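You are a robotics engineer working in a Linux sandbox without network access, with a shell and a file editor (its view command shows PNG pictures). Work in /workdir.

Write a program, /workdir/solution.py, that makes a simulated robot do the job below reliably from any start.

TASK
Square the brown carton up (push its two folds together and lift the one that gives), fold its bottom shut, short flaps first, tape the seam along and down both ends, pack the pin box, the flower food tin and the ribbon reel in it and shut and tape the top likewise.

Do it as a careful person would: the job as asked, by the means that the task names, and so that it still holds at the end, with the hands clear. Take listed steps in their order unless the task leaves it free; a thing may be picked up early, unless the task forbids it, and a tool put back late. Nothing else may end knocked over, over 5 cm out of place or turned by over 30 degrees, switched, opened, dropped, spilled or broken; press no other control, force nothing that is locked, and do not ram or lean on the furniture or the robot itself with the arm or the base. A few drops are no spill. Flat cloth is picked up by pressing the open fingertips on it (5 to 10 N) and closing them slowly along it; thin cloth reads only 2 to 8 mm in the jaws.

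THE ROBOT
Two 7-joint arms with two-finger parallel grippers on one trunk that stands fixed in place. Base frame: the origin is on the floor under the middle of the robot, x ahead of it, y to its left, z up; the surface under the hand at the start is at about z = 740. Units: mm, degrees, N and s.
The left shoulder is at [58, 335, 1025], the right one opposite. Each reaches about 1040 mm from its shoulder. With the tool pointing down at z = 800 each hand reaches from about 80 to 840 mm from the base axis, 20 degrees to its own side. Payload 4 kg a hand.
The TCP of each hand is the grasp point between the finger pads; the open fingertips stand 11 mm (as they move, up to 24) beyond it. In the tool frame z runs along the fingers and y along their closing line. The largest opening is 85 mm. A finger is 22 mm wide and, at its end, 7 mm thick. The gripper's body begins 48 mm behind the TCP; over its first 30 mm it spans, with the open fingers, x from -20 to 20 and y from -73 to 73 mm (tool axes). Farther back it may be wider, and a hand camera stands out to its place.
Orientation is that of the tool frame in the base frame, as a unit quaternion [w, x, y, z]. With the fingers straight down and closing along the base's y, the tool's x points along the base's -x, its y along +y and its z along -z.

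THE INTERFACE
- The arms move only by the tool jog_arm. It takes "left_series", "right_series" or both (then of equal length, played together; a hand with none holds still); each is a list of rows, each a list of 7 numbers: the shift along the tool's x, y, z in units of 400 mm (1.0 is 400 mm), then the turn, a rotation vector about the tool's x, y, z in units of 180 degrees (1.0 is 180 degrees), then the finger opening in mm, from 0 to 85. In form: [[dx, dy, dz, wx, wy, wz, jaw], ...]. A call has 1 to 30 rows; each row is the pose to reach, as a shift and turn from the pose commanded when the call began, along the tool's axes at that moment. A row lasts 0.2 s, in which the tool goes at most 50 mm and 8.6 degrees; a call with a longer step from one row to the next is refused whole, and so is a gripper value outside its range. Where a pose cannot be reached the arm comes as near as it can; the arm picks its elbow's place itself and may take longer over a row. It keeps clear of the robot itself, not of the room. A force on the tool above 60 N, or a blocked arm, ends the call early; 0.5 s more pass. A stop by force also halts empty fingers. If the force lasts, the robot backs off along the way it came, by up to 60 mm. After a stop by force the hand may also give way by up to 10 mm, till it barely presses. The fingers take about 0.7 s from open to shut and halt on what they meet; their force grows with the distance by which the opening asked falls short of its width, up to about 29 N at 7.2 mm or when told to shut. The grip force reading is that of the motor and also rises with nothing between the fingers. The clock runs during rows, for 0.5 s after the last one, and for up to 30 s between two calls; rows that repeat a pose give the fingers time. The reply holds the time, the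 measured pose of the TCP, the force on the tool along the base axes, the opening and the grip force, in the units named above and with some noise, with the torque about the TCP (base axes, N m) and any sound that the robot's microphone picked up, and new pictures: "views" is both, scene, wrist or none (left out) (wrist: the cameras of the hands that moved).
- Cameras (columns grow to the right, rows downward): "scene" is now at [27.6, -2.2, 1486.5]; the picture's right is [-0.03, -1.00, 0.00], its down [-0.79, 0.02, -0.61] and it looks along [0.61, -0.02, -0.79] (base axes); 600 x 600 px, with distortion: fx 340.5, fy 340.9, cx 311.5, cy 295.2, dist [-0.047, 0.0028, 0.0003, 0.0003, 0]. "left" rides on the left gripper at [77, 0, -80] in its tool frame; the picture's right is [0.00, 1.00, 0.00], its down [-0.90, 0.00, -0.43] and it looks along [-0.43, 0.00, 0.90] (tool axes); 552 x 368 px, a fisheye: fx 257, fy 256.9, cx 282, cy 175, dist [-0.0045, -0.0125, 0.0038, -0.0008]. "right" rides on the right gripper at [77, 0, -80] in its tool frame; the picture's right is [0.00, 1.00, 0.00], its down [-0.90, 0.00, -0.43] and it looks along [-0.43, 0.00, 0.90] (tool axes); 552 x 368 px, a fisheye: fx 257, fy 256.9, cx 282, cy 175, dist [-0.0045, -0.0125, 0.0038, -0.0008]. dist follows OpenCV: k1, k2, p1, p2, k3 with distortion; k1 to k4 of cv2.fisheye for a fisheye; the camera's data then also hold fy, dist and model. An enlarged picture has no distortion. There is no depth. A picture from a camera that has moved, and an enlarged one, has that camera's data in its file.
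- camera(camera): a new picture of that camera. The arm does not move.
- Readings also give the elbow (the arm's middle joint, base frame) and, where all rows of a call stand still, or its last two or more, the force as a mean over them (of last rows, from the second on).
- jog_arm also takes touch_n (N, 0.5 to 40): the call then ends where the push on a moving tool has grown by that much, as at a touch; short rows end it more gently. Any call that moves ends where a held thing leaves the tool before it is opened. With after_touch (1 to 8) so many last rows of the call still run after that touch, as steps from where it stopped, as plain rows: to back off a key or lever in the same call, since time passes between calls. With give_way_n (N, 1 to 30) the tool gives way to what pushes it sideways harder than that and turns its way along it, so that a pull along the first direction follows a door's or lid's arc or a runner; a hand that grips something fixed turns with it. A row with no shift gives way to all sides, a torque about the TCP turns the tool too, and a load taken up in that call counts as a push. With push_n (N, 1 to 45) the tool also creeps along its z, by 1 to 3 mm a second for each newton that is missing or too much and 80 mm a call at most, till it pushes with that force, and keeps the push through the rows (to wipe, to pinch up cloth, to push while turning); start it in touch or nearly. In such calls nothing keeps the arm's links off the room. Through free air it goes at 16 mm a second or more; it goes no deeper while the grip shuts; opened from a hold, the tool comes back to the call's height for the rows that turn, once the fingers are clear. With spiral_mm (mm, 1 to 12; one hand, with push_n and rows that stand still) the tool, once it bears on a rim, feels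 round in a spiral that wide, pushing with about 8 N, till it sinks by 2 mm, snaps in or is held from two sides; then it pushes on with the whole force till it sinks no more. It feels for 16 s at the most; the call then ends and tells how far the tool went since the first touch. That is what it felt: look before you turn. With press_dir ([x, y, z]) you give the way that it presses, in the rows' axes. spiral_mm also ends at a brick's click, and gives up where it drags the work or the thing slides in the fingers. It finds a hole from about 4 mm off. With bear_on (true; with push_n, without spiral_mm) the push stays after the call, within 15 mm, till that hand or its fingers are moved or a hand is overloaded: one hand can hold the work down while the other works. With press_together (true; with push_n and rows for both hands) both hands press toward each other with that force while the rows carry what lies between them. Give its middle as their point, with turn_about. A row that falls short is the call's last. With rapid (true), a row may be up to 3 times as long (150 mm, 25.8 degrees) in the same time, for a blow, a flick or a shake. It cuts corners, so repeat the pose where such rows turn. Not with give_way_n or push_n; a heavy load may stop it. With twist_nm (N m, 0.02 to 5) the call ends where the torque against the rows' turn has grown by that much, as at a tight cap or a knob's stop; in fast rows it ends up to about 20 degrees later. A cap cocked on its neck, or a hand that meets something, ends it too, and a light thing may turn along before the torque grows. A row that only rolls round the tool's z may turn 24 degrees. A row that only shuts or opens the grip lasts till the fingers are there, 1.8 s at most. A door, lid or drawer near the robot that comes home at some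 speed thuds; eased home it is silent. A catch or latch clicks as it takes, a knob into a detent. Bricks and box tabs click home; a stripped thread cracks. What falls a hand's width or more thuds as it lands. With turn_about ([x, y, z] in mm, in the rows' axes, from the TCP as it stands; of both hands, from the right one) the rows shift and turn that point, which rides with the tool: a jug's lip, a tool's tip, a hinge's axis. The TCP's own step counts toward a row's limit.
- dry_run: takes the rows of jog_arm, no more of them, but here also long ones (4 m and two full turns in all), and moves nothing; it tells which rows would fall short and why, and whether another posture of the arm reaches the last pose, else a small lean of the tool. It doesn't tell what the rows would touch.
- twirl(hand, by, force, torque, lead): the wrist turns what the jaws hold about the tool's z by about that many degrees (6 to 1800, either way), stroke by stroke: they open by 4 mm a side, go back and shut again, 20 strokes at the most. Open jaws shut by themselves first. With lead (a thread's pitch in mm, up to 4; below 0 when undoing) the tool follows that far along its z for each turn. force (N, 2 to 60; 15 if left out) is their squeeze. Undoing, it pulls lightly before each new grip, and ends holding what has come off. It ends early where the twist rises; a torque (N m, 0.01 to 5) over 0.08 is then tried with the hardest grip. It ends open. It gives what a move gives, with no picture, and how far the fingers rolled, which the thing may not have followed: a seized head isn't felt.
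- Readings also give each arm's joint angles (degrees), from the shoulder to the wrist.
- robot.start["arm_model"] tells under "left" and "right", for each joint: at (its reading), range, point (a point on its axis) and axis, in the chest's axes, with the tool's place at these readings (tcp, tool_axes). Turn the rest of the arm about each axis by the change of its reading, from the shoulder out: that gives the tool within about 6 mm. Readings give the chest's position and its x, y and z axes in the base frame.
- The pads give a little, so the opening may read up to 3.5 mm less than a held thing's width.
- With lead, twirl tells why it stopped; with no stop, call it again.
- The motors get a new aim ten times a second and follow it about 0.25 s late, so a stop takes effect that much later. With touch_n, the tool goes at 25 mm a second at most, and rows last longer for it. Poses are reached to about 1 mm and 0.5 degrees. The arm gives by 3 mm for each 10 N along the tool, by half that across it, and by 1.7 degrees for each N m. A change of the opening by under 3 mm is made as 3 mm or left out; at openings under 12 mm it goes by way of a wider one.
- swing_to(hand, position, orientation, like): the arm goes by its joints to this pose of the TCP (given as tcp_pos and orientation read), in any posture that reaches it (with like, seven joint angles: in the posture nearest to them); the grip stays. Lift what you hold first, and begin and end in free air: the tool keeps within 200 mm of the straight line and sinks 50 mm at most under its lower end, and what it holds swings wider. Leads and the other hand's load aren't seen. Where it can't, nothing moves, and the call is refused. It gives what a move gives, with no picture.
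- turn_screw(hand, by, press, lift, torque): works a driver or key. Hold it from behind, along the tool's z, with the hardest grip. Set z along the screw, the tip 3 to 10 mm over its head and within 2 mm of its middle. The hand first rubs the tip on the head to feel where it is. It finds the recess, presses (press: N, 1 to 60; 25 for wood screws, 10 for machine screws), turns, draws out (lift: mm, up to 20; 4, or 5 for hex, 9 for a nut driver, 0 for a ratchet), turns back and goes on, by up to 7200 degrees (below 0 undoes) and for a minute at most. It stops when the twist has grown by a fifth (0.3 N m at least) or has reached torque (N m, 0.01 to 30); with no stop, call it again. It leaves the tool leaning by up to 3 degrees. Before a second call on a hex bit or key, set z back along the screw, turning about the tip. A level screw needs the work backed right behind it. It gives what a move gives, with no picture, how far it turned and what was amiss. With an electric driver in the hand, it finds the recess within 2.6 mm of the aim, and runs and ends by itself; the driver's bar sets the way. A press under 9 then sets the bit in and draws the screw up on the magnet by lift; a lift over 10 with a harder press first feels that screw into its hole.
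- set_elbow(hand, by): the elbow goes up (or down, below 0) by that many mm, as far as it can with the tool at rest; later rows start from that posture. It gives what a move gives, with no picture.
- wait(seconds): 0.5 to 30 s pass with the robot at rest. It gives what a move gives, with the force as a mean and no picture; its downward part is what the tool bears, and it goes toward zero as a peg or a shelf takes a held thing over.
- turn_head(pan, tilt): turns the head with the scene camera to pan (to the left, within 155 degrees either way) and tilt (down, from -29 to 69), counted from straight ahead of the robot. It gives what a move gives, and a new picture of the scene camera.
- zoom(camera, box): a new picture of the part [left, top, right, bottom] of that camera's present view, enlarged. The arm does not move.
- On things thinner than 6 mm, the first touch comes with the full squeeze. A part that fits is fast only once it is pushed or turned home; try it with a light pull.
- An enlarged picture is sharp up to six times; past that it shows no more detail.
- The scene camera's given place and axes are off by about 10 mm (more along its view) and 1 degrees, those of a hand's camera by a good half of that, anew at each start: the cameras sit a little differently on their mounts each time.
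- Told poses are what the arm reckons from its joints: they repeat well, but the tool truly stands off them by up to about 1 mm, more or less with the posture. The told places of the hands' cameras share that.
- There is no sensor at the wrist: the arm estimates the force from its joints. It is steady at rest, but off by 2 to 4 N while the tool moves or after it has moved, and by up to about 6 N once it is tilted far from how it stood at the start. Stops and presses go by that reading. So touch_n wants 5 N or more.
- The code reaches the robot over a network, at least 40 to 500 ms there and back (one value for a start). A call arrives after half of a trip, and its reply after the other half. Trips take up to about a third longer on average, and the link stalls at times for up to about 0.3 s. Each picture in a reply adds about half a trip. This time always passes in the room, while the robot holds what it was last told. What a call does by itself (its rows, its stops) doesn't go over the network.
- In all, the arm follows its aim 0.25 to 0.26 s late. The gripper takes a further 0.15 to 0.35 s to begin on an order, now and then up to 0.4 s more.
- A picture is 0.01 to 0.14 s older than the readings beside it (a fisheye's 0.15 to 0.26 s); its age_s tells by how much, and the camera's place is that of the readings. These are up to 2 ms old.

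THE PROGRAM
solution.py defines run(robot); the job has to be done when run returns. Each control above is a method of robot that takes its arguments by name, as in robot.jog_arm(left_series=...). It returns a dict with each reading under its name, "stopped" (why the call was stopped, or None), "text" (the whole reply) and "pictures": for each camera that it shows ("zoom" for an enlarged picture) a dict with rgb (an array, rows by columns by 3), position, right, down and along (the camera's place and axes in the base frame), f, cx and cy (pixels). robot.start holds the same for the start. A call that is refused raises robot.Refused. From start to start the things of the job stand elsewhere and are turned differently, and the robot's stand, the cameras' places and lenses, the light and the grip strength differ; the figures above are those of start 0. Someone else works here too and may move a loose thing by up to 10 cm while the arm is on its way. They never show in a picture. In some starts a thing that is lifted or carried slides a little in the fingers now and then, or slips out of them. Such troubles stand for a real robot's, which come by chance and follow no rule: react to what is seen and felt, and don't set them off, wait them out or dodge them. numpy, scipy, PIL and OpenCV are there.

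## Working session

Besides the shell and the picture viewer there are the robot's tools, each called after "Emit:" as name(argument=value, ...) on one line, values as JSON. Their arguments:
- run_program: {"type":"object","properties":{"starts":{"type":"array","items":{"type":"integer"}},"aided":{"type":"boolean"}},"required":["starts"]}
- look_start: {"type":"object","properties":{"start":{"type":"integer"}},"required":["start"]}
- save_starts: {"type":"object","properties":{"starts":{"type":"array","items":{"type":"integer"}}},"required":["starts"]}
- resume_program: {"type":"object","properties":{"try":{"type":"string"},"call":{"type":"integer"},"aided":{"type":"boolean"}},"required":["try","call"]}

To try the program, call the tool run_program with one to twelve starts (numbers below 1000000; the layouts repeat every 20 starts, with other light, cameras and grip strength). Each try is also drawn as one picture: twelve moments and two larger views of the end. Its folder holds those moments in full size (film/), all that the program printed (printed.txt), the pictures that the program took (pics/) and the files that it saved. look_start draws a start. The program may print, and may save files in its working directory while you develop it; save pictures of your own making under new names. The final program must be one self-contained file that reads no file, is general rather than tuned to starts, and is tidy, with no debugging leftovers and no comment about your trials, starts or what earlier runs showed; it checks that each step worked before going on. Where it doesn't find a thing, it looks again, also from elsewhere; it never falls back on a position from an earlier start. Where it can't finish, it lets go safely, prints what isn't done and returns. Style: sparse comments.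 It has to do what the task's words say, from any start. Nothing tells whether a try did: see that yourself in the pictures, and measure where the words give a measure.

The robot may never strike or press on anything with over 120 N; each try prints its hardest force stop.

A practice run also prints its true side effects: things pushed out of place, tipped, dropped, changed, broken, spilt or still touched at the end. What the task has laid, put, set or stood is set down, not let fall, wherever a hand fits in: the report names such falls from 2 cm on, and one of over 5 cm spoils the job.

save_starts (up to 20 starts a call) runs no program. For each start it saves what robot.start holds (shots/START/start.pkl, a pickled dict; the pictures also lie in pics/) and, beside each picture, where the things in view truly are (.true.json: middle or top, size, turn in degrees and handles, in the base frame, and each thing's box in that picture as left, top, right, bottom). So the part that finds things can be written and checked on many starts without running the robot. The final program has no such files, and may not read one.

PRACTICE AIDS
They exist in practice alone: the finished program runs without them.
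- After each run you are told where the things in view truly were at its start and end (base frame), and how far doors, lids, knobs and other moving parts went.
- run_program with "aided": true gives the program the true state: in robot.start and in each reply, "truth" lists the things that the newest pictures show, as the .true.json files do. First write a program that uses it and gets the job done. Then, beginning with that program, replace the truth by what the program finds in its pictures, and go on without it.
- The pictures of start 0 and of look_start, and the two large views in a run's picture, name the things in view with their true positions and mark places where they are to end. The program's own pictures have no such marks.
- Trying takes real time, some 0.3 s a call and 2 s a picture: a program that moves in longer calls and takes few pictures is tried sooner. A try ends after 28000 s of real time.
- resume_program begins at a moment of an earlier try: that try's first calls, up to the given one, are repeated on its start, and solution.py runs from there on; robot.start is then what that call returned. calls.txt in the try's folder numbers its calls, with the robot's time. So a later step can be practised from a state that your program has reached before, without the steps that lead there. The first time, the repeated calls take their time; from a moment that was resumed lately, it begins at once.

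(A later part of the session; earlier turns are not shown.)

View /workdir/m.png

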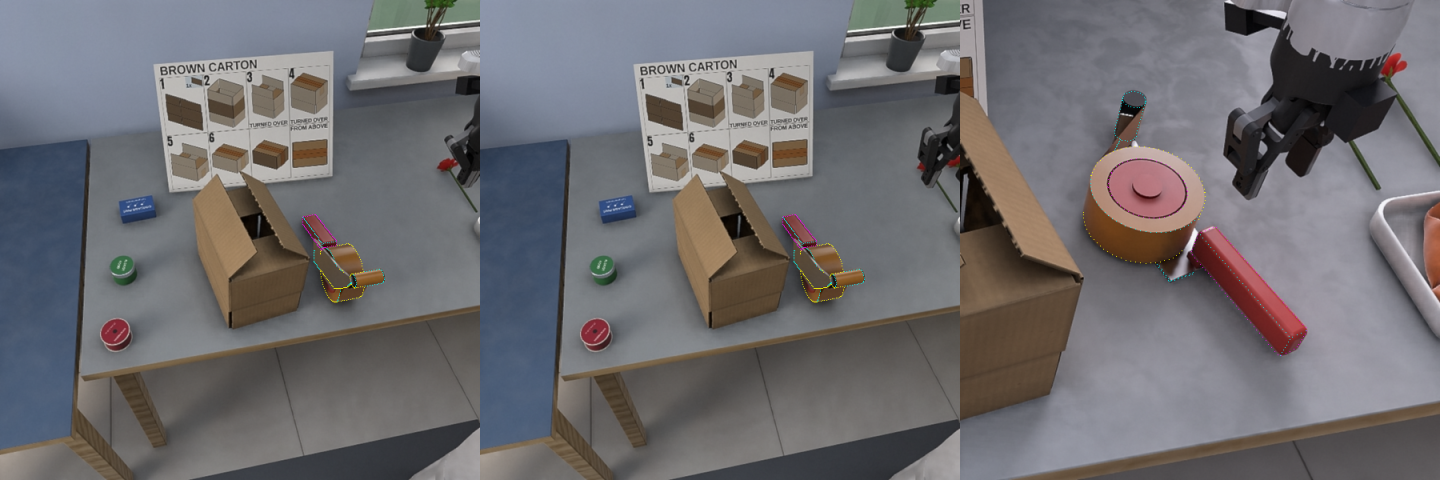

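```bash
cd /workdir; ls; ls dev; wc -l dev/parts/*.py; cat dev/stub.py; cat dev/harness.py
```

```text
dev
m.png
m2.png
pics
runs
shots
solution.py
start0
__pycache__
build.sh
ed.py
fitgun.py
geo.py
harness.py
iktape.py
iktest.py
inside.py
joints.py
lib.py
mont.py
parts
plancheck.py
prof.py
prog.py
prog_066.py
prog_067.py
scan.py
solution_051.py
steps.py
stub.py
topall.py
vis.py
  114 dev/parts/a_base.py
  202 dev/parts/b_models.py
  210 dev/parts/c_vision.py
  135 dev/parts/d_arms.py
  100 dev/parts/e_plan.py
  909 dev/parts/f_job.py
 1670 total
import sys; sys.path.insert(0,'/workdir/dev')
from harness import *
def run(robot): go(robot)
import sys,os,glob,pickle,time,traceback,re
sys.path.insert(0,'/workdir/dev')
from vis import *
import prog
class Proxy:
    def __init__(s,robot):
        s._r=robot; s.start=robot.start; s.Refused=robot.Refused; s.t=robot.start['time']; s.truth={}; s.n=0; s.shot=None; s.log=open('moves.txt','w'); s.last=robot.start
    def __getattr__(s,k):
        f=getattr(s._r,k)
        def call(**kw):
            r=f(**kw); s.t=r.get('time',s.t)
            if 'left_tcp_pos' in r: s.last=r
            if r.get('pictures'):
                t=r.get('truth') or []
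                s.truth={o['name'].replace('brown carton ',''):o for o in (t['things'] if isinstance(t,dict) else t)}
            if k=='zoom':
                s.shot=r['pictures']['zoom']; s.n+=1
                d=dict(s.shot); d['rgb']=cv2.imencode('.png',d['rgb'])[1]
                pickle.dump(dict(shot=d,truth=s.truth,t=s.t,r={a:b for a,b in s.last.items() if a.startswith(('left_','right_'))},camera=kw['camera']),open('z%02d.pkl'%s.n,'wb'))
            ex=' // '.join(l for l in r['text'].split('\n') if not l.startswith(('time','left_','right_','chest','head','truth','stops so far')) and 'joints allow a turn' not in l)
            if k=='swing_to': print('   swing',kw['hand'],r[kw['hand']+'_joint angles'],ex[:200])
            if k=='jog_arm':
                who=[f.name+':%d'%f.lineno for f in traceback.extract_stack() if f.filename.endswith('prog.py') and f.name not in ('play','move','together','shift')][-2:]
                o='[%.1f] %s'%(s.t,'>'.join(who))
                for h in SIDE:
                    if h+'_series' not in kw and norm(np.array(r[h+'_contact_force']))>5: o+=' | (%s F%s)'%(h[0],np.array(r[h+'_contact_force']))
                    if h+'_series' in kw: o+=' | %s%d %s F%s M%s w%.1f q%s'%(h[0],len(kw[h+'_series']),np.round(r[h+'_tcp_pos']).astype(int),np.array(r[h+'_contact_force']),np.round(np.array(r[h+'_moment'])*100).astype(int),r[h+'_gripper_width'],np.round(r[h+'_joint angles']).astype(int))
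                s.log.write(re.sub(r'\s+',' ',o).replace('[ ','[')+(' !! '+ex if ex else '')+'\n'); s.log.flush()
                if 'out of reach' in ex or (r['stopped'] and 'left the tool' not in ex): print('   ![%.0f] %s %s'%(s.t,who[-1:],ex[:330]),flush=True)
            return r
        return call
FL={BOTTOM:['front bottom flap','right bottom flap','back bottom flap','left bottom flap'],TOP:['front top flap','right top flap','back top flap','left top flap']}
def true_frame(t):
    h=u=None
    for k in ('right wall','back wall','left wall'):
        if k in t: h=-vec(*t[k]['axis'])
    for k,sg in (('front bottom flap',-1),('front top flap',1),('back bottom flap',1),('back top flap',-1)):
        if k in t: u=sg*vec(*t[k]['axis']); break
    if h is None or u is None or 'brown carton' not in t: return None
    R=frame(np.cross(u,h),u)
    return Place(vec(*t['brown carton']['centre'])+R[:,2]*71.75,R)
def compare(job,thing,t):
    o='%s %s yaw %.1f'%(thing.name,thing.place.p,heading(thing.place.R[:,0] if abs(thing.place.R[2,0])<.7 else thing.place.R[:,2]))
    if thing is job.carton:
        o+=' skew %d'%thing.skew; f=true_frame(t)
        if f and 'left wall' in t: sk=t['left wall']['now']; f=Place(f.p+f.R@vec(cos(sk),0,sin(sk)-1)*70,f.R)
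        if f: o+=' ERR %s %s'%((thing.middle() if 'left wall' in t else thing.place.p)-f.p,np.degrees(rotvec(thing.place.R@f.R.T)))
        if 'left wall' in t: o+=' true skew %d'%t['left wall']['now']
        if t: o+=' folds '+' '.join('/'.join(str(int(t[k]['now'])) if k in t else '?' for k in FL[e]) for e in FL)
    else:
        c=[v for k,v in t.items() if k.endswith(thing.name) and 'centre' in v]
        if c: o+=' ERR %s %.1f'%(thing.place.p-c[0]['centre'],(heading(thing.place.R[:,0])-c[0]['yaw']+90)%180-90 if thing.symmetry else 0)+(' tilt %d'%c[0]['tilt'] if c[0]['tilt']>2 else '')
    return o
def instrument(job,px):
    def save(pic,items,tag): cv2.imwrite('v%02d_%s.jpg'%(px.n,tag.replace(' ','_')),draw(px.shot,pic,items))
    last={}
    look=job.eyes.look
    def look2(*a): last['p']=look(*a); return last['p']
    job.eyes.look=look2
    lf=job.eyes.look_from
    def lf2(*a): last['p']=lf(*a); return last['p']
    job.eyes.look_from=lf2
    fa=job.arms.forget_aims
    def fa2(hands=SIDE):
        if isinstance(hands,list):
            for h in hands: print('   resync',h,job.arms.pose(h).p-job.arms.aim[h].p,job.arms.miss(h),[f.name for f in traceback.extract_stack()][-4:-1])
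        fa(hands)
    job.arms.forget_aims=fa2
    def wrapm(name,after):
        f=getattr(job,name)
        def g(*a):
            try: r=f(*a)
            except Failed:
                after(None,*a); raise
            after(r,*a); return r
        setattr(job,name,g)
    def loc(r,thing,*a):
        p=last['p']; print('  [%.0f] z%02d %.2f %s'%(px.t,px.n,p.score(thing.model,thing.place),compare(job,thing,px.truth)),'' if r else 'FAILED',flush=True); save(p,[(thing.model,thing.place)],thing.name)
    wrapm('locate',loc)
    wrapm('measure_skew',lambda r,*a: loc(1,job.carton))
    wrapm('measure_folds',lambda r,*a: (print('   folds',r),loc(1,job.carton)))
    def gun(r):
        tool=job.arms.pose('right'); h=job.gun_in_hand; pl=Place(tool.p+tool.R@h.p,tool.R@h.R); o=''
        g=px.truth.get('red tape gun')
        if g:
            c=(vec(*g['centre'])-tool.p)@tool.R; v=(vec(*g['centre'])-g['handles'][0])@tool.R; o='true %s tau %.1f'%(c,np.degrees(np.arctan2(v[2],v[0])))
        print('  [%.0f] z%02d %.2f gun in hand'%(px.t,px.n,last['p'].score(GUN,pl)),h.p,r,o,flush=True); save(last['p'],[(GUN,pl)],'held')
    wrapm('measure_gun',gun)
    def tp(r,picture,stations):
        right=np.cross(Z,job.carton.seam()); line=np.array([job.on_lid(*q) for q in stations])
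        m,*fl=(np.log(np.median(picture.sample(picture.rgb,np.array([line+right*o for o in os])),(0,1))) for os in ((-12,-6,6,12),(36,40,44),(-36,-40,-44)))
        print('   tape',stations[0],r,[np.round(100*(m-f)).astype(int).tolist() for f in fl])
    wrapm('shows_tape',tp)
    def held(r,thing,*a):
        t=job.arms.pose('left')
        if 'left' in job.arms.carrying:
            for k,v in px.truth.items():
                if 'centre' in v and norm(v['centre']-t.p)<45: print('   held',k,(v['centre']-t.p)@t.R,'tilt',v['tilt'],'yaw',v['yaw'],'w',t.jaw)
    wrapm('locate',held)
def state(job):
    d={k:v for k,v in job.__dict__.items() if k not in ('arms','eyes','troubles') and not callable(v)}
    for k in ('arms','eyes'): d[k]={a:b for a,b in getattr(job,k).__dict__.items() if a!='robot' and not callable(b)}
    return d
def begin(robot):
    px=Proxy(robot); first=0
    if robot.start['time']>1:
        best=None
        for f in glob.glob('/workdir/runs/*/step_*.pkl'):
            if abs(float(f.split('_')[-1][:-4])-robot.start['time'])<.06:
                d=pickle.load(open(f,'rb'))
                if all(norm(np.subtract(d['arms']['reply'][h+'_tcp_pos'],robot.start[h+'_tcp_pos']))<1 for h in SIDE) and (best is None or f>best[0]): best=f,d
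        print('state',best[0]); first=int(best[0].split('_')[-2]); d=best[1]
        job=Job.__new__(Job); job.arms=Arms.__new__(Arms); job.eyes=Eyes.__new__(Eyes)
        for k in ('arms','eyes'): getattr(job,k).__dict__.update(d.pop(k)); getattr(job,k).robot=px
        job.taped=set(); job.__dict__.update(d); job.carton.__dict__.setdefault('squared',first>2); job.troubles=Failed,robot.Refused
        fresh=[Carton(),Gun(),leaflet(),*goods()]
        job.gun.__class__=Gun
        for a,b in zip([job.gun,job.leaflet,*job.goods],fresh[1:]): a.model=b.model; a.discs=b.discs
        job.goods=dict(zip(job.goods,goods().values()))
    else: job=Job(px)
    instrument(job,px)
    return job,px,first
def far_view(job,px):
    R=frame(vec(.1,-.7,-.7),Z); a=job.arms
    job.stand_by(left=90,right=-90); a.fly({'left':Pose(job.on_lid(-145,40)+Y*120,R,85)},hold=1); job.eyes.look_from('left'); print('  far view z%02d'%px.n); job.stand_by(left=90,right=-90)
def quiet():
    import builtins
    log=open('log.txt','w'); out=builtins.print
    def pr(*a,**k):
        k.pop('flush',None); out(*a,**k,file=log,flush=True); t=' '.join(map(str,a))
        if t.startswith(('Trying','FAILED','== end','Not')): out(t[:200],flush=True)
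    builtins.print=pr
def go(robot,last=99,retry=True):
    quiet()
    job,px,first=begin(robot); t0=time.time()
    init=Failed.__init__
    def note(self,*a):
        init(self,*a); print('   !! [%.1f] %s @ %s'%(px.t,a,' > '.join('%s:%d'%(f.name,f.lineno) for f in traceback.extract_stack() if f.filename.endswith('prog.py'))))
    Failed.__init__=note
    for i,(name,f,*a) in list(enumerate(job.steps()))[first:last+1]:
        pickle.dump(state(job),open('step_%02d_%.1f.pkl'%(i,px.t),'wb'))
        print('== %d %s  t=%.1f real=%d'%(i,name,px.t,time.time()-t0),flush=True)
        try:
            if retry:
                if not job.attempt(name,f,*a): print('Not done: step',i,name); job.attempt('let go',job.let_go); return job,px
            else: f(*a)
        except Failed as e:
            print('FAILED',e); print(' > '.join('%s:%d'%(f.name,f.lineno) for f in traceback.extract_tb(e.__traceback__) if f.filename.endswith('prog.py'))); px.camera(camera='scene'); return job,px
        if i==13 and job.leaflet.posts()[:,0].min()>740: far_view(job,px)
        if i==0: print('  mount',job.eyes.mount)
        if i==1: print('  edge %.0f leaflet %s white %s'%(job.edge,job.leaflet.place.p,job.eyes.white))
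    pickle.dump(state(job),open('step_%02d_%.1f.pkl'%(i+1,px.t),'wb'))
    print('== end t=%.1f real=%d'%(px.t,time.time()-t0))
    return job,px
def mid(robot,run,step):
    """A job in the middle of a step: the state of that step's beginning, the arms as they are."""
    px=Proxy(robot); d=pickle.load(open(glob.glob('/workdir/runs/%s/step_%02d_*.pkl'%(run,step))[0],'rb'))
    job=Job.__new__(Job); job.eyes=Eyes.__new__(Eyes); job.eyes.__dict__.update(d.pop('eyes')); job.eyes.robot=px
    d.pop("arms"); job.taped=set(); job.__dict__.update(d); job.troubles=Failed,robot.Refused; job.gun.__class__=Gun; job.gun.model=Gun().model; job.arms=Arms(px); job.arms.aim={h:job.arms.pose(h) for h in SIDE}
    instrument(job,px); return job,px
def tape_state(job,px,free,tag=''):
    a=job.arms; s=job.carton.seam(); w=np.cross(Z,s); t=a.pose('right'); h=job.gun_in_hand; R=t.R@h.R; r=t.p+t.R@(h.p+h.R@ROLLER)-job.on_lid(0,0); F=a.force('right')-free
    print('%s roller s%.1f w%.1f z%.1f pitch %.1f | F s%.1f w%.1f z%.1f M%s L%s %s'%(tag,r@s,r@w,r[2],np.degrees(np.arctan2(R[:,0]@s,-R[2,0])),F@s,F@w,F[2],a.moment('right')*100,a.force('left'),a.heard),flush=True); a.heard.clear()
def true_gun(job,px):
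    t=job.arms.pose('right'); job.eyes.look(job.on_lid(130,0),170); g=px.truth.get('red tape gun')
    if g:
        c=(vec(*g['centre'])-t.p)@t.R; v=(vec(*g['centre'])-g['handles'][0])@t.R; print('   z%02d true gun %s tau %.1f'%(px.n,c,np.degrees(np.arctan2(v[2],v[0]))),'carton',true_frame(px.truth) and true_frame(px.truth).p)
```

```bash
cd /workdir; cat dev/parts/f_job.py | sed -n 1,330p
```

```text
# ---------------------------------------------------------------- the job

SEAM_YAW, RIGHTING_YAW = -170, -195
TAIL = 49
TRIES = 6


class Job:
    def __init__(self, robot):
        self.arms, self.eyes = Arms(robot), Eyes(robot)
        self.carton, self.gun, self.leaflet, self.goods = Carton(), Gun(), leaflet(), goods()
        self.troubles = Failed, robot.Refused
        self.edge = self.spot = None
        self.put_back, self.taped = {}, set()
        self.gun_in_hand = None

    # ---- looking

    def loose(self):
        return [self.gun] + [thing for thing in self.goods if not thing.packed]

    def around(self, thing):
        return np.vstack([other.posts() for other in (self.carton, self.leaflet, *self.loose()) if other is not thing])

    def park(self, anew=False):
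        arms = self.arms
        goals = {hand: Pose(vec(430, -60 + side * 400, 1060), down(side * 180), arms.aim[hand].jaw)
                 for hand, side in SIDE.items()}
        if not anew and not any(map(arms.flipped, SIDE)):
            with suppress(OutOfReach):
                return arms.fly(goals)
        arms.swing(goals)

    def calibrate(self):
        eye, views = np.array(self.eyes.scene['position']), []
        self.park(anew=True)
        for x, z in ((440, 1100), (580, 880), (400, 880)):
            goals = {}
            for hand, side in SIDE.items():
                p = vec(x, -110 + side * 150, z)
                back = unit(eye - p)
                goals[hand] = Pose(p, frame(np.cross(back, np.cross(-side * Y, back)), back), CALIBRATION_JAW)
            self.arms.fly(goals, hold=2)
            views.append((self.eyes.shot(vec(x, -110, z), 270), [self.arms.pose(hand) for hand in SIDE]))
        if self.eyes.calibrate(views) > 2.5:
            raise Failed('the camera does not agree with the hands')

    def survey(self):
        self.park()
        picture = self.eyes.overview()
        line = picture.fit(TABLE_EDGE, Place(vec(370, -130, TABLE), np.eye(3)), 130, 8)
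        self.edge = line.p[0] - (line.p[1] + 130) * line.R[0, 1] / line.R[1, 1]
        starts = [Place(vec(x, y, self.leaflet.place.p[2]), np.eye(3)) for x in (700, 830) for y in (-250, -50)]
        self.leaflet.place = picture.best(self.leaflet.model, [
            picture.fit(self.leaflet.model, start, 110, 20, finest=1) for start in starts])
        for thing in [self.carton] + self.loose():
            self.find(thing, picture)

    def find(self, thing, picture):
        """Search the overview for a thing and, failing that, the hands' views of the table."""
        for hand, y in ((None, 0), ('left', 120), ('right', -130), ('right', -420)):
            if hand:
                self.arms.fly({hand: holding(vec(620, y, 1050), X, -20, 0, 85)})
                picture = self.eyes.look_from(hand)
                self.park()
            place = picture.best(thing.model, [picture.search(thing, rest) for rest in thing.rests()])
            if picture.score(thing.model, place) > thing.least_score - 0.1:
                thing.place = place
                with suppress(Failed):
                    return self.locate(thing)
                if hand and picture.score(thing.model, place) > thing.least_score:
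                    return picture
        raise Failed(f'the {thing.name} is not to be seen')

    def locate(self, thing, hand=None):
        """Measure a thing's place anew; it may have been moved. hand helps out if it is hidden. Returns the picture."""
        for camera in [None] * 3 + [hand]:
            before = thing.middle()
            picture = self.eyes.look_from(camera) if camera else self.eyes.look(before, thing.radius() + 50)
            place = picture.best(thing.model, [picture.fit(thing.model, thing.place, reach, min(turn, thing.symmetry))
                                               for reach, turn in ((14, 5), (110, 35))])
            if picture.score(thing.model, place) < thing.least_score:
                continue
            thing.place = place
            if camera or norm(thing.middle() - before) < 45:
                if thing is self.carton and thing.skew < 10:
                    self.tell_ends(picture)
                if thing is self.carton and thing.squared:
                    self.fit_skew(picture, np.clip(thing.skew + np.array((-2, 0, 2)), 82, 96), 8, 2)
                return picture
        raise Failed(f'the {thing.name} is not where it was')

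    def tell_ends(self, picture):
        """The slots between the upper flaps of the flat carton lie off its middle, toward the short wall."""
        carton = self.carton
        slots = np.array([(HALF_D - HALF_U, end * h, 4) for end in (BOTTOM, TOP) for h in range(60, 115, 5)])
        shade = picture.rgb.sum(2)
        lines = [np.array([carton.middle() + (slots + X * k) @ (R @ carton.place.R).T for k in range(-5, 6)])
                 for R in (np.eye(3), rot(Z, 180))]
        this_way, other_way = (np.ptp(np.log(picture.sample(shade, line) + 0.01).mean(1)) for line in lines)
        if other_way > this_way:
            turned_round = Place(carton.place.p + carton.place.R[:, 0] * 2 * HALF_D, rot(Z, 180) @ carton.place.R)
            carton.place = picture.fit(carton.model, turned_round, 14, 5)

    def fit_skew(self, picture, angles, reach, turn):
        """Keep the angle of opening at which the carton fits the picture best. Returns that fit's score."""
        carton = self.carton
        fits = {}
        for skew in angles:
            model = carton_model(skew, carton.folds)
            place = picture.fit(model, carton.place, reach, turn, finest=0.5)
            fits[skew] = picture.score(model, place), place
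        carton.skew = max(fits, key=lambda skew: fits[skew][0])
        score, carton.place = fits[carton.skew]
        carton.reshape()
        return score

    def measure_skew(self):
        """Measure how far the lying carton stands open."""
        picture = self.eyes.look(at_height(self.carton.place.p, TABLE + HALF_D), 270)
        if self.fit_skew(picture, range(2, 100, 3), 14, 4) < Carton.least_score + 0.2:
            self.fit_skew(picture, range(2, 100, 5), 110, 25)
            if self.fit_skew(picture, range(2, 100, 3), 14, 4) < Carton.least_score:
                raise Failed('the carton is not where it was')

    def measure_folds(self, picture, end, flaps, angles=range(0, 100, 3)):
        carton = self.carton
        for i in flaps:
            scores = {}
            for carton.folds[end][i] in angles:
                scores[carton.folds[end][i]] = picture.score(carton_model(carton.skew, carton.folds), carton.place)
            carton.folds[end][i] = max(scores, key=scores.get)
        carton.reshape()
        carton.place = picture.fit(carton.model, carton.place, 5, 2)
        return [carton.folds[end][i] for i in flaps]

    def approach(self, thing, hover):
        """Bring the hands over a thing and look again from there."""
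        for _ in range(3):
            before = thing.place
            self.arms.fly(hover())
            self.locate(thing, 'left' if thing in self.goods else None)
            if norm(thing.place.p - before.p) + 100 * norm(rotvec(before.R.T @ thing.place.R)) < 15:
                return
            self.arms.shift({hand: Z * 60 for hand in hover()})
        raise Failed(f'the {thing.name} does not stay in place')

    def stand_by(self, **yaws):
        """Both hands beside and above the carton, pointing down, at these yaws or as they are."""
        arms, middle = self.arms, at_height(self.carton.middle(), max(self.carton.place.p[2] + 150, 960))
        goals = {hand: Pose(middle + Y * side * 270, down(yaws.get(hand, tilt_and_yaw(hand, arms.aim[hand].R)[1])),
                            arms.aim[hand].jaw) for hand, side in SIDE.items()}
        arms.fly(goals)
        if any(map(arms.flipped, SIDE)):
            self.park()
            arms.fly(goals)

    # ---- squaring up

    def arrange(self):
        """Drag the flat carton under two fingertips till its folds face the hands, with room for them."""
        for _ in range(9):
            start = vec(*self.carton.middle()[:2], heading(self.carton.place.R[:, 0]))
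            fixed = np.vstack([self.leaflet.posts()[:21], self.gun.posts()])
            route = drag_route(start, fixed, [thing.posts() for thing in self.goods], self.edge)
            thing = max(self.goods, key=lambda thing: hindrance(route, thing.posts()))
            if hindrance(route, thing.posts()) > 0:
                self.set_aside(thing, route)
            elif len(route) > 1:
                self.drag(route[np.maximum.accumulate(abs(route[:, 2] - start[2])) <= 60])
            else:
                return
            self.park()
            picture = self.eyes.overview()
            self.locate(self.carton)
            for thing in self.loose():
                thing.place = picture.fit(thing.model, thing.place, 70, min(thing.symmetry, 25))
        raise Failed('there is no room at the folds')

    def set_aside(self, thing, route=None):
        self.pick(thing)
        self.set_down('left', 60, free_spot(thing, route, self.around(thing), self.edge))

    def drag(self, route):
        def spots(stage, bearing):
            u, h = 135 * cos(bearing), 92 * sin(bearing)
            return {hand: vec(*stage[:2], TABLE + np.interp(side * u, (-HALF_U - HALF_D, -30), (7, 12)))
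                    + rot(Z, stage[2]) @ vec(u, h, 0) * side for hand, side in SIDE.items()}

        def merit(bearing):
            pairs = np.array([list(spots(stage, bearing).values()) for stage in route])
            return (pairs[:, 0, 1] - pairs[:, 1, 1]).min() - 4 * excess(pairs[..., 0], self.edge + 30, 680).max()

        def hands(stage, lift):
            return {hand: touching(leaning(-Y * SIDE[hand], 12, Y * SIDE[hand]), 0, spot + Z * lift, Z)
                    for hand, spot in spots(stage, bearing).items()}

        bearing = max(range(0, 360, 10), key=merit)
        before = self.carton.middle()
        self.stand_by(left=270, right=-270)
        self.arms.fly(hands(route[0], 70))
        self.locate(self.carton)
        if norm(self.carton.middle() - before) > 20:
            return
        self.arms.together([hands(route[0], 6)])
        self.arms.together([hands(route[0], -4)], step=4, hold=1)
        route[1:-1] = (route[:-2] + route[1:-1] + route[2:]) / 3
        lag = route[-1] - route[-2]
        beyond = route[-1] + 6 * lag / norm(lag * (1, 1, 2))
        self.arms.together([hands(stage, -4) for stage in (*route[1:], beyond)], step=14, hold=1)
        self.arms.together([hands(route[-1], 10), hands(route[-1], 120)])
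        R = rot(Z, route[-1][2])
        self.carton.place = Place(vec(*route[-1][:2], self.carton.place.p[2]) - R[:, 0] * HALF_D, R)

    def at_fold(self, side, along, height, lean):
        """A hand with the inner edges of its fingertips at a line across the lying carton."""
        p, R = self.carton.place
        outward = -side * R[:, 0]
        hand = leaning(-outward, lean, outward)
        return Pose(at_height(p, TABLE + height) + R[:, 0] * along - hand @ vec(-11, 0, tip_length(70)), hand, 70)

    def opening(self, skew):
        """The hands at the folds as the carton opens, pressing less the further it is open."""
        press = np.interp(skew, (10, 20, 30, 45, 90), (18, 13, 9, 6, 4))
        lean = np.interp(skew, (25, 75), (8, 27))
        behind = HALF_U + np.interp(skew, (10, 60, 90), (0, 2, 4))
        height = BOARD + 2 * HALF_D * sin(skew) - np.interp(skew, (30, 75), (0, 7))
        return {'left': self.at_fold(1, press - behind, 22 * sin(lean) + 0.7, lean),
                'right': self.at_fold(-1, HALF_U + 2 * HALF_D * cos(skew) + 4 * sin(skew) - press, height, 15)}

    def push_folds(self, rise):
        """Push the folds together and lift the right one. Returns whether it gave."""
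        arms, carton = self.arms, self.carton

        def hands(press, lift):
            return {'left': self.at_fold(1, press - HALF_U, 3.3 + lift, 8),
                    'right': self.at_fold(-1, HALF_U + 2 * HALF_D * cos(carton.skew) - press,
                                          2 * HALF_D * sin(carton.skew) + rise + lift, 15)}

        def span():
            left, right = (arms.pose(hand).p + arms.pose(hand).R @ vec(-11, 0, tip_length(70)) for hand in SIDE)
            return norm(left - right)

        def squeeze():
            return (arms.force('left') - arms.force('right')) @ Y

        self.approach(carton, lambda: hands(-9, 75))
        arms.together([hands(-9, 55)])
        if arms.together([hands(-8, 10)], step=5, touch_n=10):
            raise Failed('something is in the way of the fingers')
        arms.together([hands(-8, 0)], step=5)
        arms.together([hands(18, 0)], step=5, hold=2)
        if squeeze() < 20:
            raise Failed('the folds are not between the hands')
        flat = span()
        lifted = [self.opening(carton.skew + k) for k in (6, 10, 15)]
        arms.together(lifted, step=3, hold=2)
        if 300 < span() < flat - 2 and squeeze() > 12:
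            return True
        arms.together(lifted[::-1] + [hands(4, 0), hands(-9, 0), hands(-9, 75)], step=8)
        return False

    def open_up(self):
        arms, carton = self.arms, self.carton
        self.stand_by(left=270, right=-270)
        if not any(self.push_folds(rise) for rise in (4.6, 6.1, 3.1)):
            raise Failed('the folds do not give')
        arms.together([self.opening(skew) for skew in range(carton.skew + 20, 90, 5)], step=8, turn=3, hold=1)
        u = carton.place.R[:, 0]
        arms.move({'right': [shifted(self.opening(skew)['right'], u * 12) for skew in range(80, 29, -10)]}, step=15)
        arms.shift({'right': u * 50 + Z * 130})
        self.measure_skew()
        if carton.skew < 25:
            raise Failed('the carton fell flat again')

    def on_corner(self, skew, sink, lean, jaw, back=0):
        """The right hand astride the upper right corner, with one fingertip on the upper wall."""
        p, R = self.carton.place
        u = R[:, 0]
        spot = at_height(p, TABLE + 7.7 - sink) + u * (HALF_U - 35) + 2 * HALF_D * (u * cos(skew) + Z * sin(skew))
        hand = leaning(-u, lean, R[:, 1])
        return Pose(spot + (u * cos(lean) - Z * sin(lean)) * jaw / 2 - hand[:, 2] * (tip_length(jaw) + back), hand, jaw)

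    def bend_over(self):
        """The folds spring back, so they are bent well past square and brought back."""
        arms, carton = self.arms, self.carton
        u = carton.place.R[:, 0]

        def pushing(skew, back=0):
            half = min(skew, 90) / 2
            jaw = 2 * (35 * sin(half) + 3.9 * cos(half))
            return self.on_corner(skew, np.interp(skew, (70, 95), (0, 9)), 90 - half, jaw, back)

        def drawing(skew, sink):
            # Nearer upright the fingertip would fold under.
            return self.on_corner(skew, sink, np.interp(skew, (105, 130), (33, 22)), 80)

        backstop = self.opening(90)['left']
        if norm(arms.aim['left'].p - backstop.p) > 15:
            self.stand_by(left=270, right=-180)
            arms.fly({'left': shifted(backstop, Z * 90 - u * 15)})
            arms.move({'left': [shifted(backstop, -u * 12), shifted(backstop, -u * 4)]}, step=12)
        arms.fly({'right': shifted(pushing(carton.skew, 55), Z * 70)})
        arms.move({'right': [pushing(carton.skew, 45)]})
        arms.move({'right': [pushing(skew) for skew in np.linspace(carton.skew, 95, 19)]}, step=8)
        arms.move({'right': [between(pushing(95), drawing(95, 10), k) for k in np.linspace(0.1, 1, 10)]}, hold=2)
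        arms.move({'left': [shifted(arms.aim['left'], Z * 10 - u * 15), shifted(arms.aim['left'], Z * 190 - u * 110)]})
        arms.move({'right': [drawing(skew, np.interp(skew, (105, 130), (10, 6))) for skew in range(98, 138, 3)]},
                  hold=50)
        arms.move({'right': [drawing(skew, 4) for skew in range(132, 89, -6)]}, hold=1)
        arms.move({'right': [drawing(90, -10), drawing(90, -90)]}, step=20)
        self.stand_by(left=90, right=-90)
        self.measure_skew()

    def square(self):
        carton = self.carton
        if carton.skew < 10:
            self.arrange()
        if carton.skew < 25:
            self.open_up()
        for slack in (5, 5, 9):
            self.bend_over()
            carton.squared = abs(carton.skew - 90) < slack
            if carton.squared:
                return
        raise Failed('the carton does not stay square')

    # ---- turning the carton

    def roll(self):
```

```bash
cd /workdir; sed -n 330,640p dev/parts/f_job.py
```

```text
    def roll(self):
        """Tip the carton a quarter turn away from the robot between both hands, and set it on the work spot."""
        arms, carton = self.arms, self.carton
        axis = np.argmax(abs(carton.place.R[1]))
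        if axis == 1:
            raise Failed('the carton lies with its ends toward the hands')
        off_middle = 25 if abs(carton.place.R[2, 2]) > 0.9 else 0
        half = (HALF_U if axis == 0 else HALF_D) + BOARD + 0.2

        def hands(middle, across, degrees, gap):
            up = rot(across, degrees - 45) @ Z
            grip = middle + rot(across, degrees) @ Z * off_middle
            poses = {}
            for hand, side in SIDE.items():
                R = frame(-side * across * cos(40) - up * sin(40), up)
                poses[hand] = Pose(grip + side * across * (half + gap) - R @ vec(11, 0, tip_length(60)), R, 60)
            return poses

        def across():
            return toward(carton.place.R[:, axis], Y)

        self.spot = work_spot(np.vstack([thing.posts() for thing in self.loose()]), self.edge,
                              self.leaflet.posts()[:, 0].min() - 10)
        self.stand_by(left=90, right=-90)
        self.approach(carton, lambda: hands(carton.middle() + Z * 60, across(), 0, 70))
        start, first = carton.middle(), across()
        depths = [carton.extent(rot(first, -degrees) @ -Z) for degrees in range(0, 91, 10)]
        carry, goal = TABLE + max(depths) + 11, at_height(self.spot, TABLE + depths[-1])
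        arms.together([hands(start, first, 0, 25)])
        free = arms.force('left') - arms.force('right')
        arms.together([hands(start, first, 0, -4.5)], step=6, hold=2)
        if (arms.force('left') - arms.force('right') - free) @ first < 5:
            arms.together([hands(start, first, 0, -7)], step=6, hold=2)
            half -= 2.5
        arms.together([hands(at_height(start, carry), first, 0, -4.5)], step=15)
        arms.together([hands(at_height(start + (goal - start) * k, carry), unit(first + (Y - first) * k), 90 * k, -4.5)
                       for k in (1 / 3, 2 / 3, 1)], step=20, turn=6)
        arms.together([hands(goal + Z * 10, Y, 90, -4.5)], step=15)
        arms.together([hands(goal, Y, 90, -4.5)], step=4, hold=1)
        arms.together([hands(goal, Y, 90, 10)], step=4)
        arms.together([hands(goal, Y, 90, 30), hands(goal + Z * 60, Y, 90, 70)])
        carton.place = Place(goal, rot(Y, 90) @ rot(Z, 90 - heading(first)) @ carton.place.R)
        self.stand_by(left=90, right=-90)
        self.locate(carton)

    def turn_up(self, end):
        for _ in range(3):
            if self.carton.place.R[2, 1] * end < 0.9:
                self.roll()

    def swivel(self, by):
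        """Turn the standing carton on the table by a pinch on a long flap."""
        arms, carton = self.arms, self.carton
        flap = toward(carton.place.R[:, 2], rot(Z, -by / 2) @ vec(-1, -1, 0))
        yaw = min((wrap(heading(flap) + k, -180) for k in (90, -90)), key=lambda yaw: abs(yaw + by / 2 + 200))

        def pinch(share, lift=0, jaw=0):
            p, R = carton.middle(), carton.place.R
            out = rot(Z, by * share) @ toward(R[:, 2], flap)
            point = p + (at_height(self.spot, p[2]) - p) * share + out * (HALF_D + BOARD / 2)
            along = toward(np.cross(Z, out), direction(yaw + by * share))
            return Pose(point + Z * (HINGE['long'] + FLAP - 8 + lift), frame(-Z, -along), jaw)

        self.stand_by(right=yaw)
        arms.move({'right': [shifted(arms.aim['right'], Z * max(0, pinch(0, 70).p[2] - arms.aim['right'].p[2]))]})
        self.approach(carton, lambda: {'right': pinch(0, 70, 40)})
        if arms.move({'right': [pinch(0, 40, 40), pinch(0, 0, 40)]}, step=10, touch_n=10):
            raise Failed('the fingers met the flap')
        if not 1.5 < arms.grip('right', 0) < 9:
            raise Failed('the flap is not between the fingers')
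        arms.move({'right': [pinch(share) for share in np.linspace(0, 1, 15)[1:]]}, step=20)
        arms.grip('right', 40)
        arms.move({'right': [pinch(1, 70, 40)]})
        arms.shift({'right': -Y * 150})
        carton.place = Place(at_height(self.spot, carton.place.p[2]), rot(Z, by) @ carton.place.R)

    def face(self, yaw):
        """Turn the carton till its seam runs at this yaw."""
        for _ in range(3):
            by = (yaw - heading(self.carton.place.R[:, 0]) + 90) % 180 - 90
            if abs(by) < 9 and norm((self.carton.middle() - self.spot)[:2]) < 25:
                return
            if abs(by) > 60 and (by > 0) != (abs(cos(yaw)) > 0.7):
                by -= 180 * np.sign(by)
            self.swivel(by)
            self.stand_by()
            self.locate(self.carton)
        raise Failed('the carton does not turn')

    # ---- flaps

    def on_flap(self, kind, outward, fold, off, radius, R):
        """Shut fingertips on the outside of a flap of the upper end."""
        hinge = self.carton.middle() + Z * HINGE[kind] + outward * (HALF_U if kind == 'short' else HALF_D)
        normal = outward * cos(fold) + Z * sin(fold)
        return touching(R, 0, hinge + (Z * cos(fold) - outward * sin(fold)) * radius + normal * (BOARD + off), normal)

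    def fold_short(self, end):
        """The short flaps spring back too, so they are pushed deep into the carton and held there."""
        arms, carton = self.arms, self.carton

        def hands(fold, off=0, lift=0):
            poses = {}
            for hand, side in SIDE.items():
                outward = toward(carton.place.R[:, 0], Y * side)
                R = leaning(-outward, np.interp(fold, (100, 150), (15, 10)), outward)
                poses[hand] = shifted(self.on_flap('short', outward, fold, off, 48, R), Z * lift)
            return poses

        self.turn_up(end)
        self.face(-90)
        for deepest in (156, 166):
            self.stand_by(left=270, right=-270)
            self.approach(carton, lambda: hands(0, 45, 50))
            arms.together([hands(0, 20)])
            arms.together([hands(fold) for fold in np.linspace(0, deepest, 21)], step=10, hold=40)
            arms.together([hands(fold) for fold in range(deepest - 10, 60, -10)], step=12)
            arms.together([hands(60, 0, 90)])
            self.stand_by()
            carton.folds[end][1::2] = 85, 85
            carton.reshape()
            if min(self.measure_folds(self.locate(carton), end, (1, 3))) >= 84:
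                return
        raise Failed('the short flaps do not stay down')

    def fold_long(self, end):
        arms, carton = self.arms, self.carton

        def hands(fold, off=0, lift=0):
            poses = {}
            for hand, side in SIDE.items():
                outward = toward(carton.place.R[:, 2], Y * side)
                pose = self.on_flap('long', outward, fold, off, np.interp(fold, (0, 90), (56, 46)),
                                    leaning(-outward, 42, Z))
                poses[hand] = shifted(pose, Z * lift)
            return poses

        if min(carton.folds[end][1::2]) < 84:
            self.fold_short(end)
        self.face(SEAM_YAW)
        self.stand_by(left=100, right=-80)
        self.approach(carton, lambda: hands(0, 70, 30))
        arms.together([hands(0, 15)])
        if arms.together([hands(fold) for fold in range(0, 51, 5)], step=6, touch_n=20):
            arms.together([hands(10, 10), hands(10, 50, 20)], step=10)
            carton.folds[end][1::2] = 78, 78
            raise Failed('the long flaps jam on the short ones')
        arms.together([hands(fold) for fold in range(55, 101, 5)], step=6, hold=2)
        arms.together([hands(fold) for fold in range(90, 30, -10)], step=10)
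        arms.together([hands(30, 50, 20)])
        self.stand_by()
        carton.folds[end][::2] = 47, 47
        carton.reshape()
        if min(self.measure_folds(self.locate(carton), end, (0, 2))) < 33:
            raise Failed('the long flaps are not folded')

    # ---- taping

    def gun_grasp(self, point, facing=1, lift=0):
        p, R = self.gun.place
        return Pose(p + R @ point + Z * lift, frame(-Z, facing * R[:, 0]), 50)

    def note_gun_home(self):
        # It comes down nose first and slides forward as it settles.
        self.put_back.setdefault('right', (self.gun, self.gun.place, self.gun_grasp(GUN_GRIP - 8 * X, lift=2)))

    def drag_gun(self):
        """Draw the gun away from the carton under two fingertips, and turn its nose away from the robot."""
        arms, gun = self.arms, self.gun

        def hand(lift, shift=0, by=0):
            hub = at_height(gun.place.p + gun.place.R @ HUB, TABLE + 54 + lift)
            return touching(rot(Z, by) @ leaning(Y, 12, -Y), 80, hub + shift, Z)

        self.stand_by(right=-270)
        self.approach(gun, lambda: {'right': hand(110)})
        arms.move({'right': [hand(25)]})
        if not arms.move({'right': [hand(-12)]}, step=4, touch_n=8):
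            raise Failed('the tape gun is not under the fingers')
        self.note_gun_home()
        lift = arms.pose('right').p[2] - hand(0).p[2] - 7
        shift = at_height(self.spot + vec(80, -275, 0) - hand(0).p, 0)
        yaw = wrap(heading(gun.place.R[:, 0]), -90)
        by = np.clip(yaw, -30, 30) - yaw
        turning = [hand(lift, shift, by * share) for share in np.linspace(0, 1, 9)]
        arms.move({'right': [hand(lift), hand(lift, Y * shift[1]), *turning]}, step=14, turn=5, hold=1)
        arms.shift({'right': Z * 130})
        self.park()
        self.find(gun, self.eyes.overview())

    def grip_gun(self, point, facing=1, shallow=0):
        arms, gun = self.arms, self.gun

        def grasp(lift):
            return self.gun_grasp(point, facing, shallow + lift)

        self.stand_by(right=-180)
        self.approach(gun, lambda: {'right': grasp(130)})
        arms.move({'right': [grasp(65)]})
        if arms.move({'right': [grasp(0)]}, step=5, touch_n=10):
            raise Failed('the fingers met the tape gun')
        if not 18 < arms.grip('right', 0) < 27:
            raise Failed('the tape gun is not in the fingers')
        arms.carrying.add('right')
        self.note_gun_home()

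    def turn_gun_over(self):
        """Hang the gun by the end of its handle, swing it under the hand and lay it down on its other side."""
        arms, gun, facing = self.arms, self.gun, np.sign(self.gun.place.R[0, 0])
        goal, shallow = Place(self.spot + vec(45, -265, GUN_HEIGHT), rot(Z, -15)), 11

        def raised(place, degrees, lean, camera):
            nose, length = direction(heading(place.R[:, 0])), ROLLER[0] + ROLLER_RADIUS - HANDLE_END[0]
            swing = (length * nose - GUN_HEIGHT * Z) * (1 - cos(degrees)) + length * Z * sin(degrees)
            return Pose(place.p + place.R @ HANDLE_END + swing + Z * shallow, leaning(nose, lean, camera * nose), 0)

        self.grip_gun(HANDLE_END, facing, shallow)
        arms.move({'right': [raised(gun.place, degrees, 0, facing) for degrees in range(10, 51, 10)]}, step=15)
        arms.shift({'right': Z * 65}, step=15)
        lowering = [raised(goal, degrees, 0.75 * degrees, -facing) for degrees in range(80, -1, -10)]
        arms.fly({'right': shifted(lowering[0], Z * 20)})
        arms.move({'right': lowering[:-1]}, step=15)
        arms.move({'right': lowering[-1:]}, step=4, touch_n=10)
        arms.carrying.discard('right')
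        arms.grip('right', 50)
        arms.shift({'right': Z * 130})
        gun.place = goal

    def beside_carton(self, z):
        return vec(500, self.carton.middle()[1] - 205, z)

    def take_gun(self):
        """Bring the gun beside the carton with its nose just off the table, and turn it away from there."""
        arms, gun = self.arms, self.gun
        for _ in range(3):
            cramped = min(clearance(self.gun_grasp(point), self.carton.posts()) for point in (GUN_GRIP, HANDLE_END)) < 0
            if cramped or gun.place.R[2, 2] > 0 and not -125 < heading(gun.place.R[:, 0]) < 55:
                self.drag_gun()
        if gun.place.R[2, 2] < 0:
            self.turn_gun_over()
        self.grip_gun(GUN_GRIP)
        arms.shift({'right': Z * 115}, step=25)
        arms.move({'right': [Pose(self.beside_carton(arms.aim['right'].p[2]), down(-180), 0)]}, step=15, turn=4)
        arms.move({'right': [Pose(self.beside_carton(TABLE + 200), down(RIGHTING_YAW - 90), 0)]}, turn=6)

    def set_down(self, hand, above=240, shift=0):
        """Put what the hand took back where it lay, or aside from there."""
        arms, (thing, place, grasp) = self.arms, self.put_back[hand]
        goal = shifted(grasp, shift)
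        arms.fly({hand: shifted(goal, Z * above)._replace(jaw=0)})
        arms.move({hand: [shifted(goal, Z * above / 2)._replace(jaw=0)]})
        arms.move({hand: [shifted(goal, Z * 10)._replace(jaw=0)]}, step=12)
        arms.carrying.discard(hand)
        arms.move({hand: [goal._replace(jaw=0)]}, step=5, hold=1)
        arms.grip(hand, goal.jaw)
        del self.put_back[hand]
        thing.place = Place(place.p + shift, place.R)
        arms.shift({hand: Z * 130})

    @staticmethod
    def gun_attitude(seam, pitch):
        """Hanging nose down in the seam's plane; pitch swings the nose along the seam."""
        return frame(np.cross(Z, seam), seam * sin(pitch) - Z * cos(pitch))

    def right_gun(self):
        """The gun droops in the jaws. Swing it against a left fingertip till it hangs square to the hand."""
        arms, middle = self.arms, self.beside_carton(TABLE + 315)
        plane = direction(RIGHTING_YAW)
        right = np.cross(Z, plane)

        def swung(degrees):
            return rot(Y, -degrees) @ np.diag([1., -1, -1])

        def hand(degrees):
            return Pose(middle, self.gun_attitude(plane, 0) @ swung(degrees).T, 0)

        stop = touching(leaning(-Y, 60, Z), 0, middle - Z * 95 - plane * 12 - right * GUN_HEIGHT, -right)
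        clear = shifted(stop, Y * 130 + Z * 70)
        arms.move({'right': [shifted(hand(45), Z * max(0, arms.aim['right'].p[2] - middle[2])), hand(45)]}, step=25)
        arms.fly({'left': clear})
        arms.move({'left': [stop]})
        arms.move({'right': [hand(-17)]}, turn=4, hold=2)
        arms.move({'left': [clear]})
        arms.fly({'left': Pose(at_height(clear.p + Y * 280, 1020), down(100), 0)})
        self.gun_in_hand = Place(-swung(-16) @ GUN_GRIP, swung(-16))

    def measure_gun(self):
        """Measure how the gun sits in the jaws. Returns by how much it is swung, in degrees."""
        tool, held = self.arms.pose('right'), self.gun_in_hand
        guess = Place(tool.p + tool.R @ held.p, tool.R @ held.R)
        picture = self.eyes.look(guess.p, 190)
        place = picture.fit(GUN, guess, 24, 20, tool.R[:, [2, 0, 1]])
        if picture.score(GUN, place) < 0.55:
            raise Failed('the tape gun does not sit in the jaws as it should')
        self.gun_in_hand = Place((place.p - tool.p) @ tool.R, tool.R.T @ place.R)
        return np.degrees(np.arctan2(self.gun_in_hand.R[2, 0], self.gun_in_hand.R[0, 0]))

    def on_lid(self, along, height):
        return self.carton.middle() + self.carton.seam() * along + Z * (HINGE['long'] + BOARD / 2 + height)

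    def roller_at(self, along, height, pitch):
        held = self.gun_in_hand
        R = self.gun_attitude(self.carton.seam(), pitch) @ held.R.T
        return Pose(self.on_lid(along, height) - R @ (held.p + held.R @ ROLLER), R, 0)

    def run_roller(self, *stations, step=4):
        self.arms.move({'right': [self.roller_at(*station) for station in stations]}, step=step, turn=3, hold=2)

    def hold_lid(self, along, R):
        """Press both long flaps down with the left hand, a finger on either side of the seam."""
        def hand(height):
```

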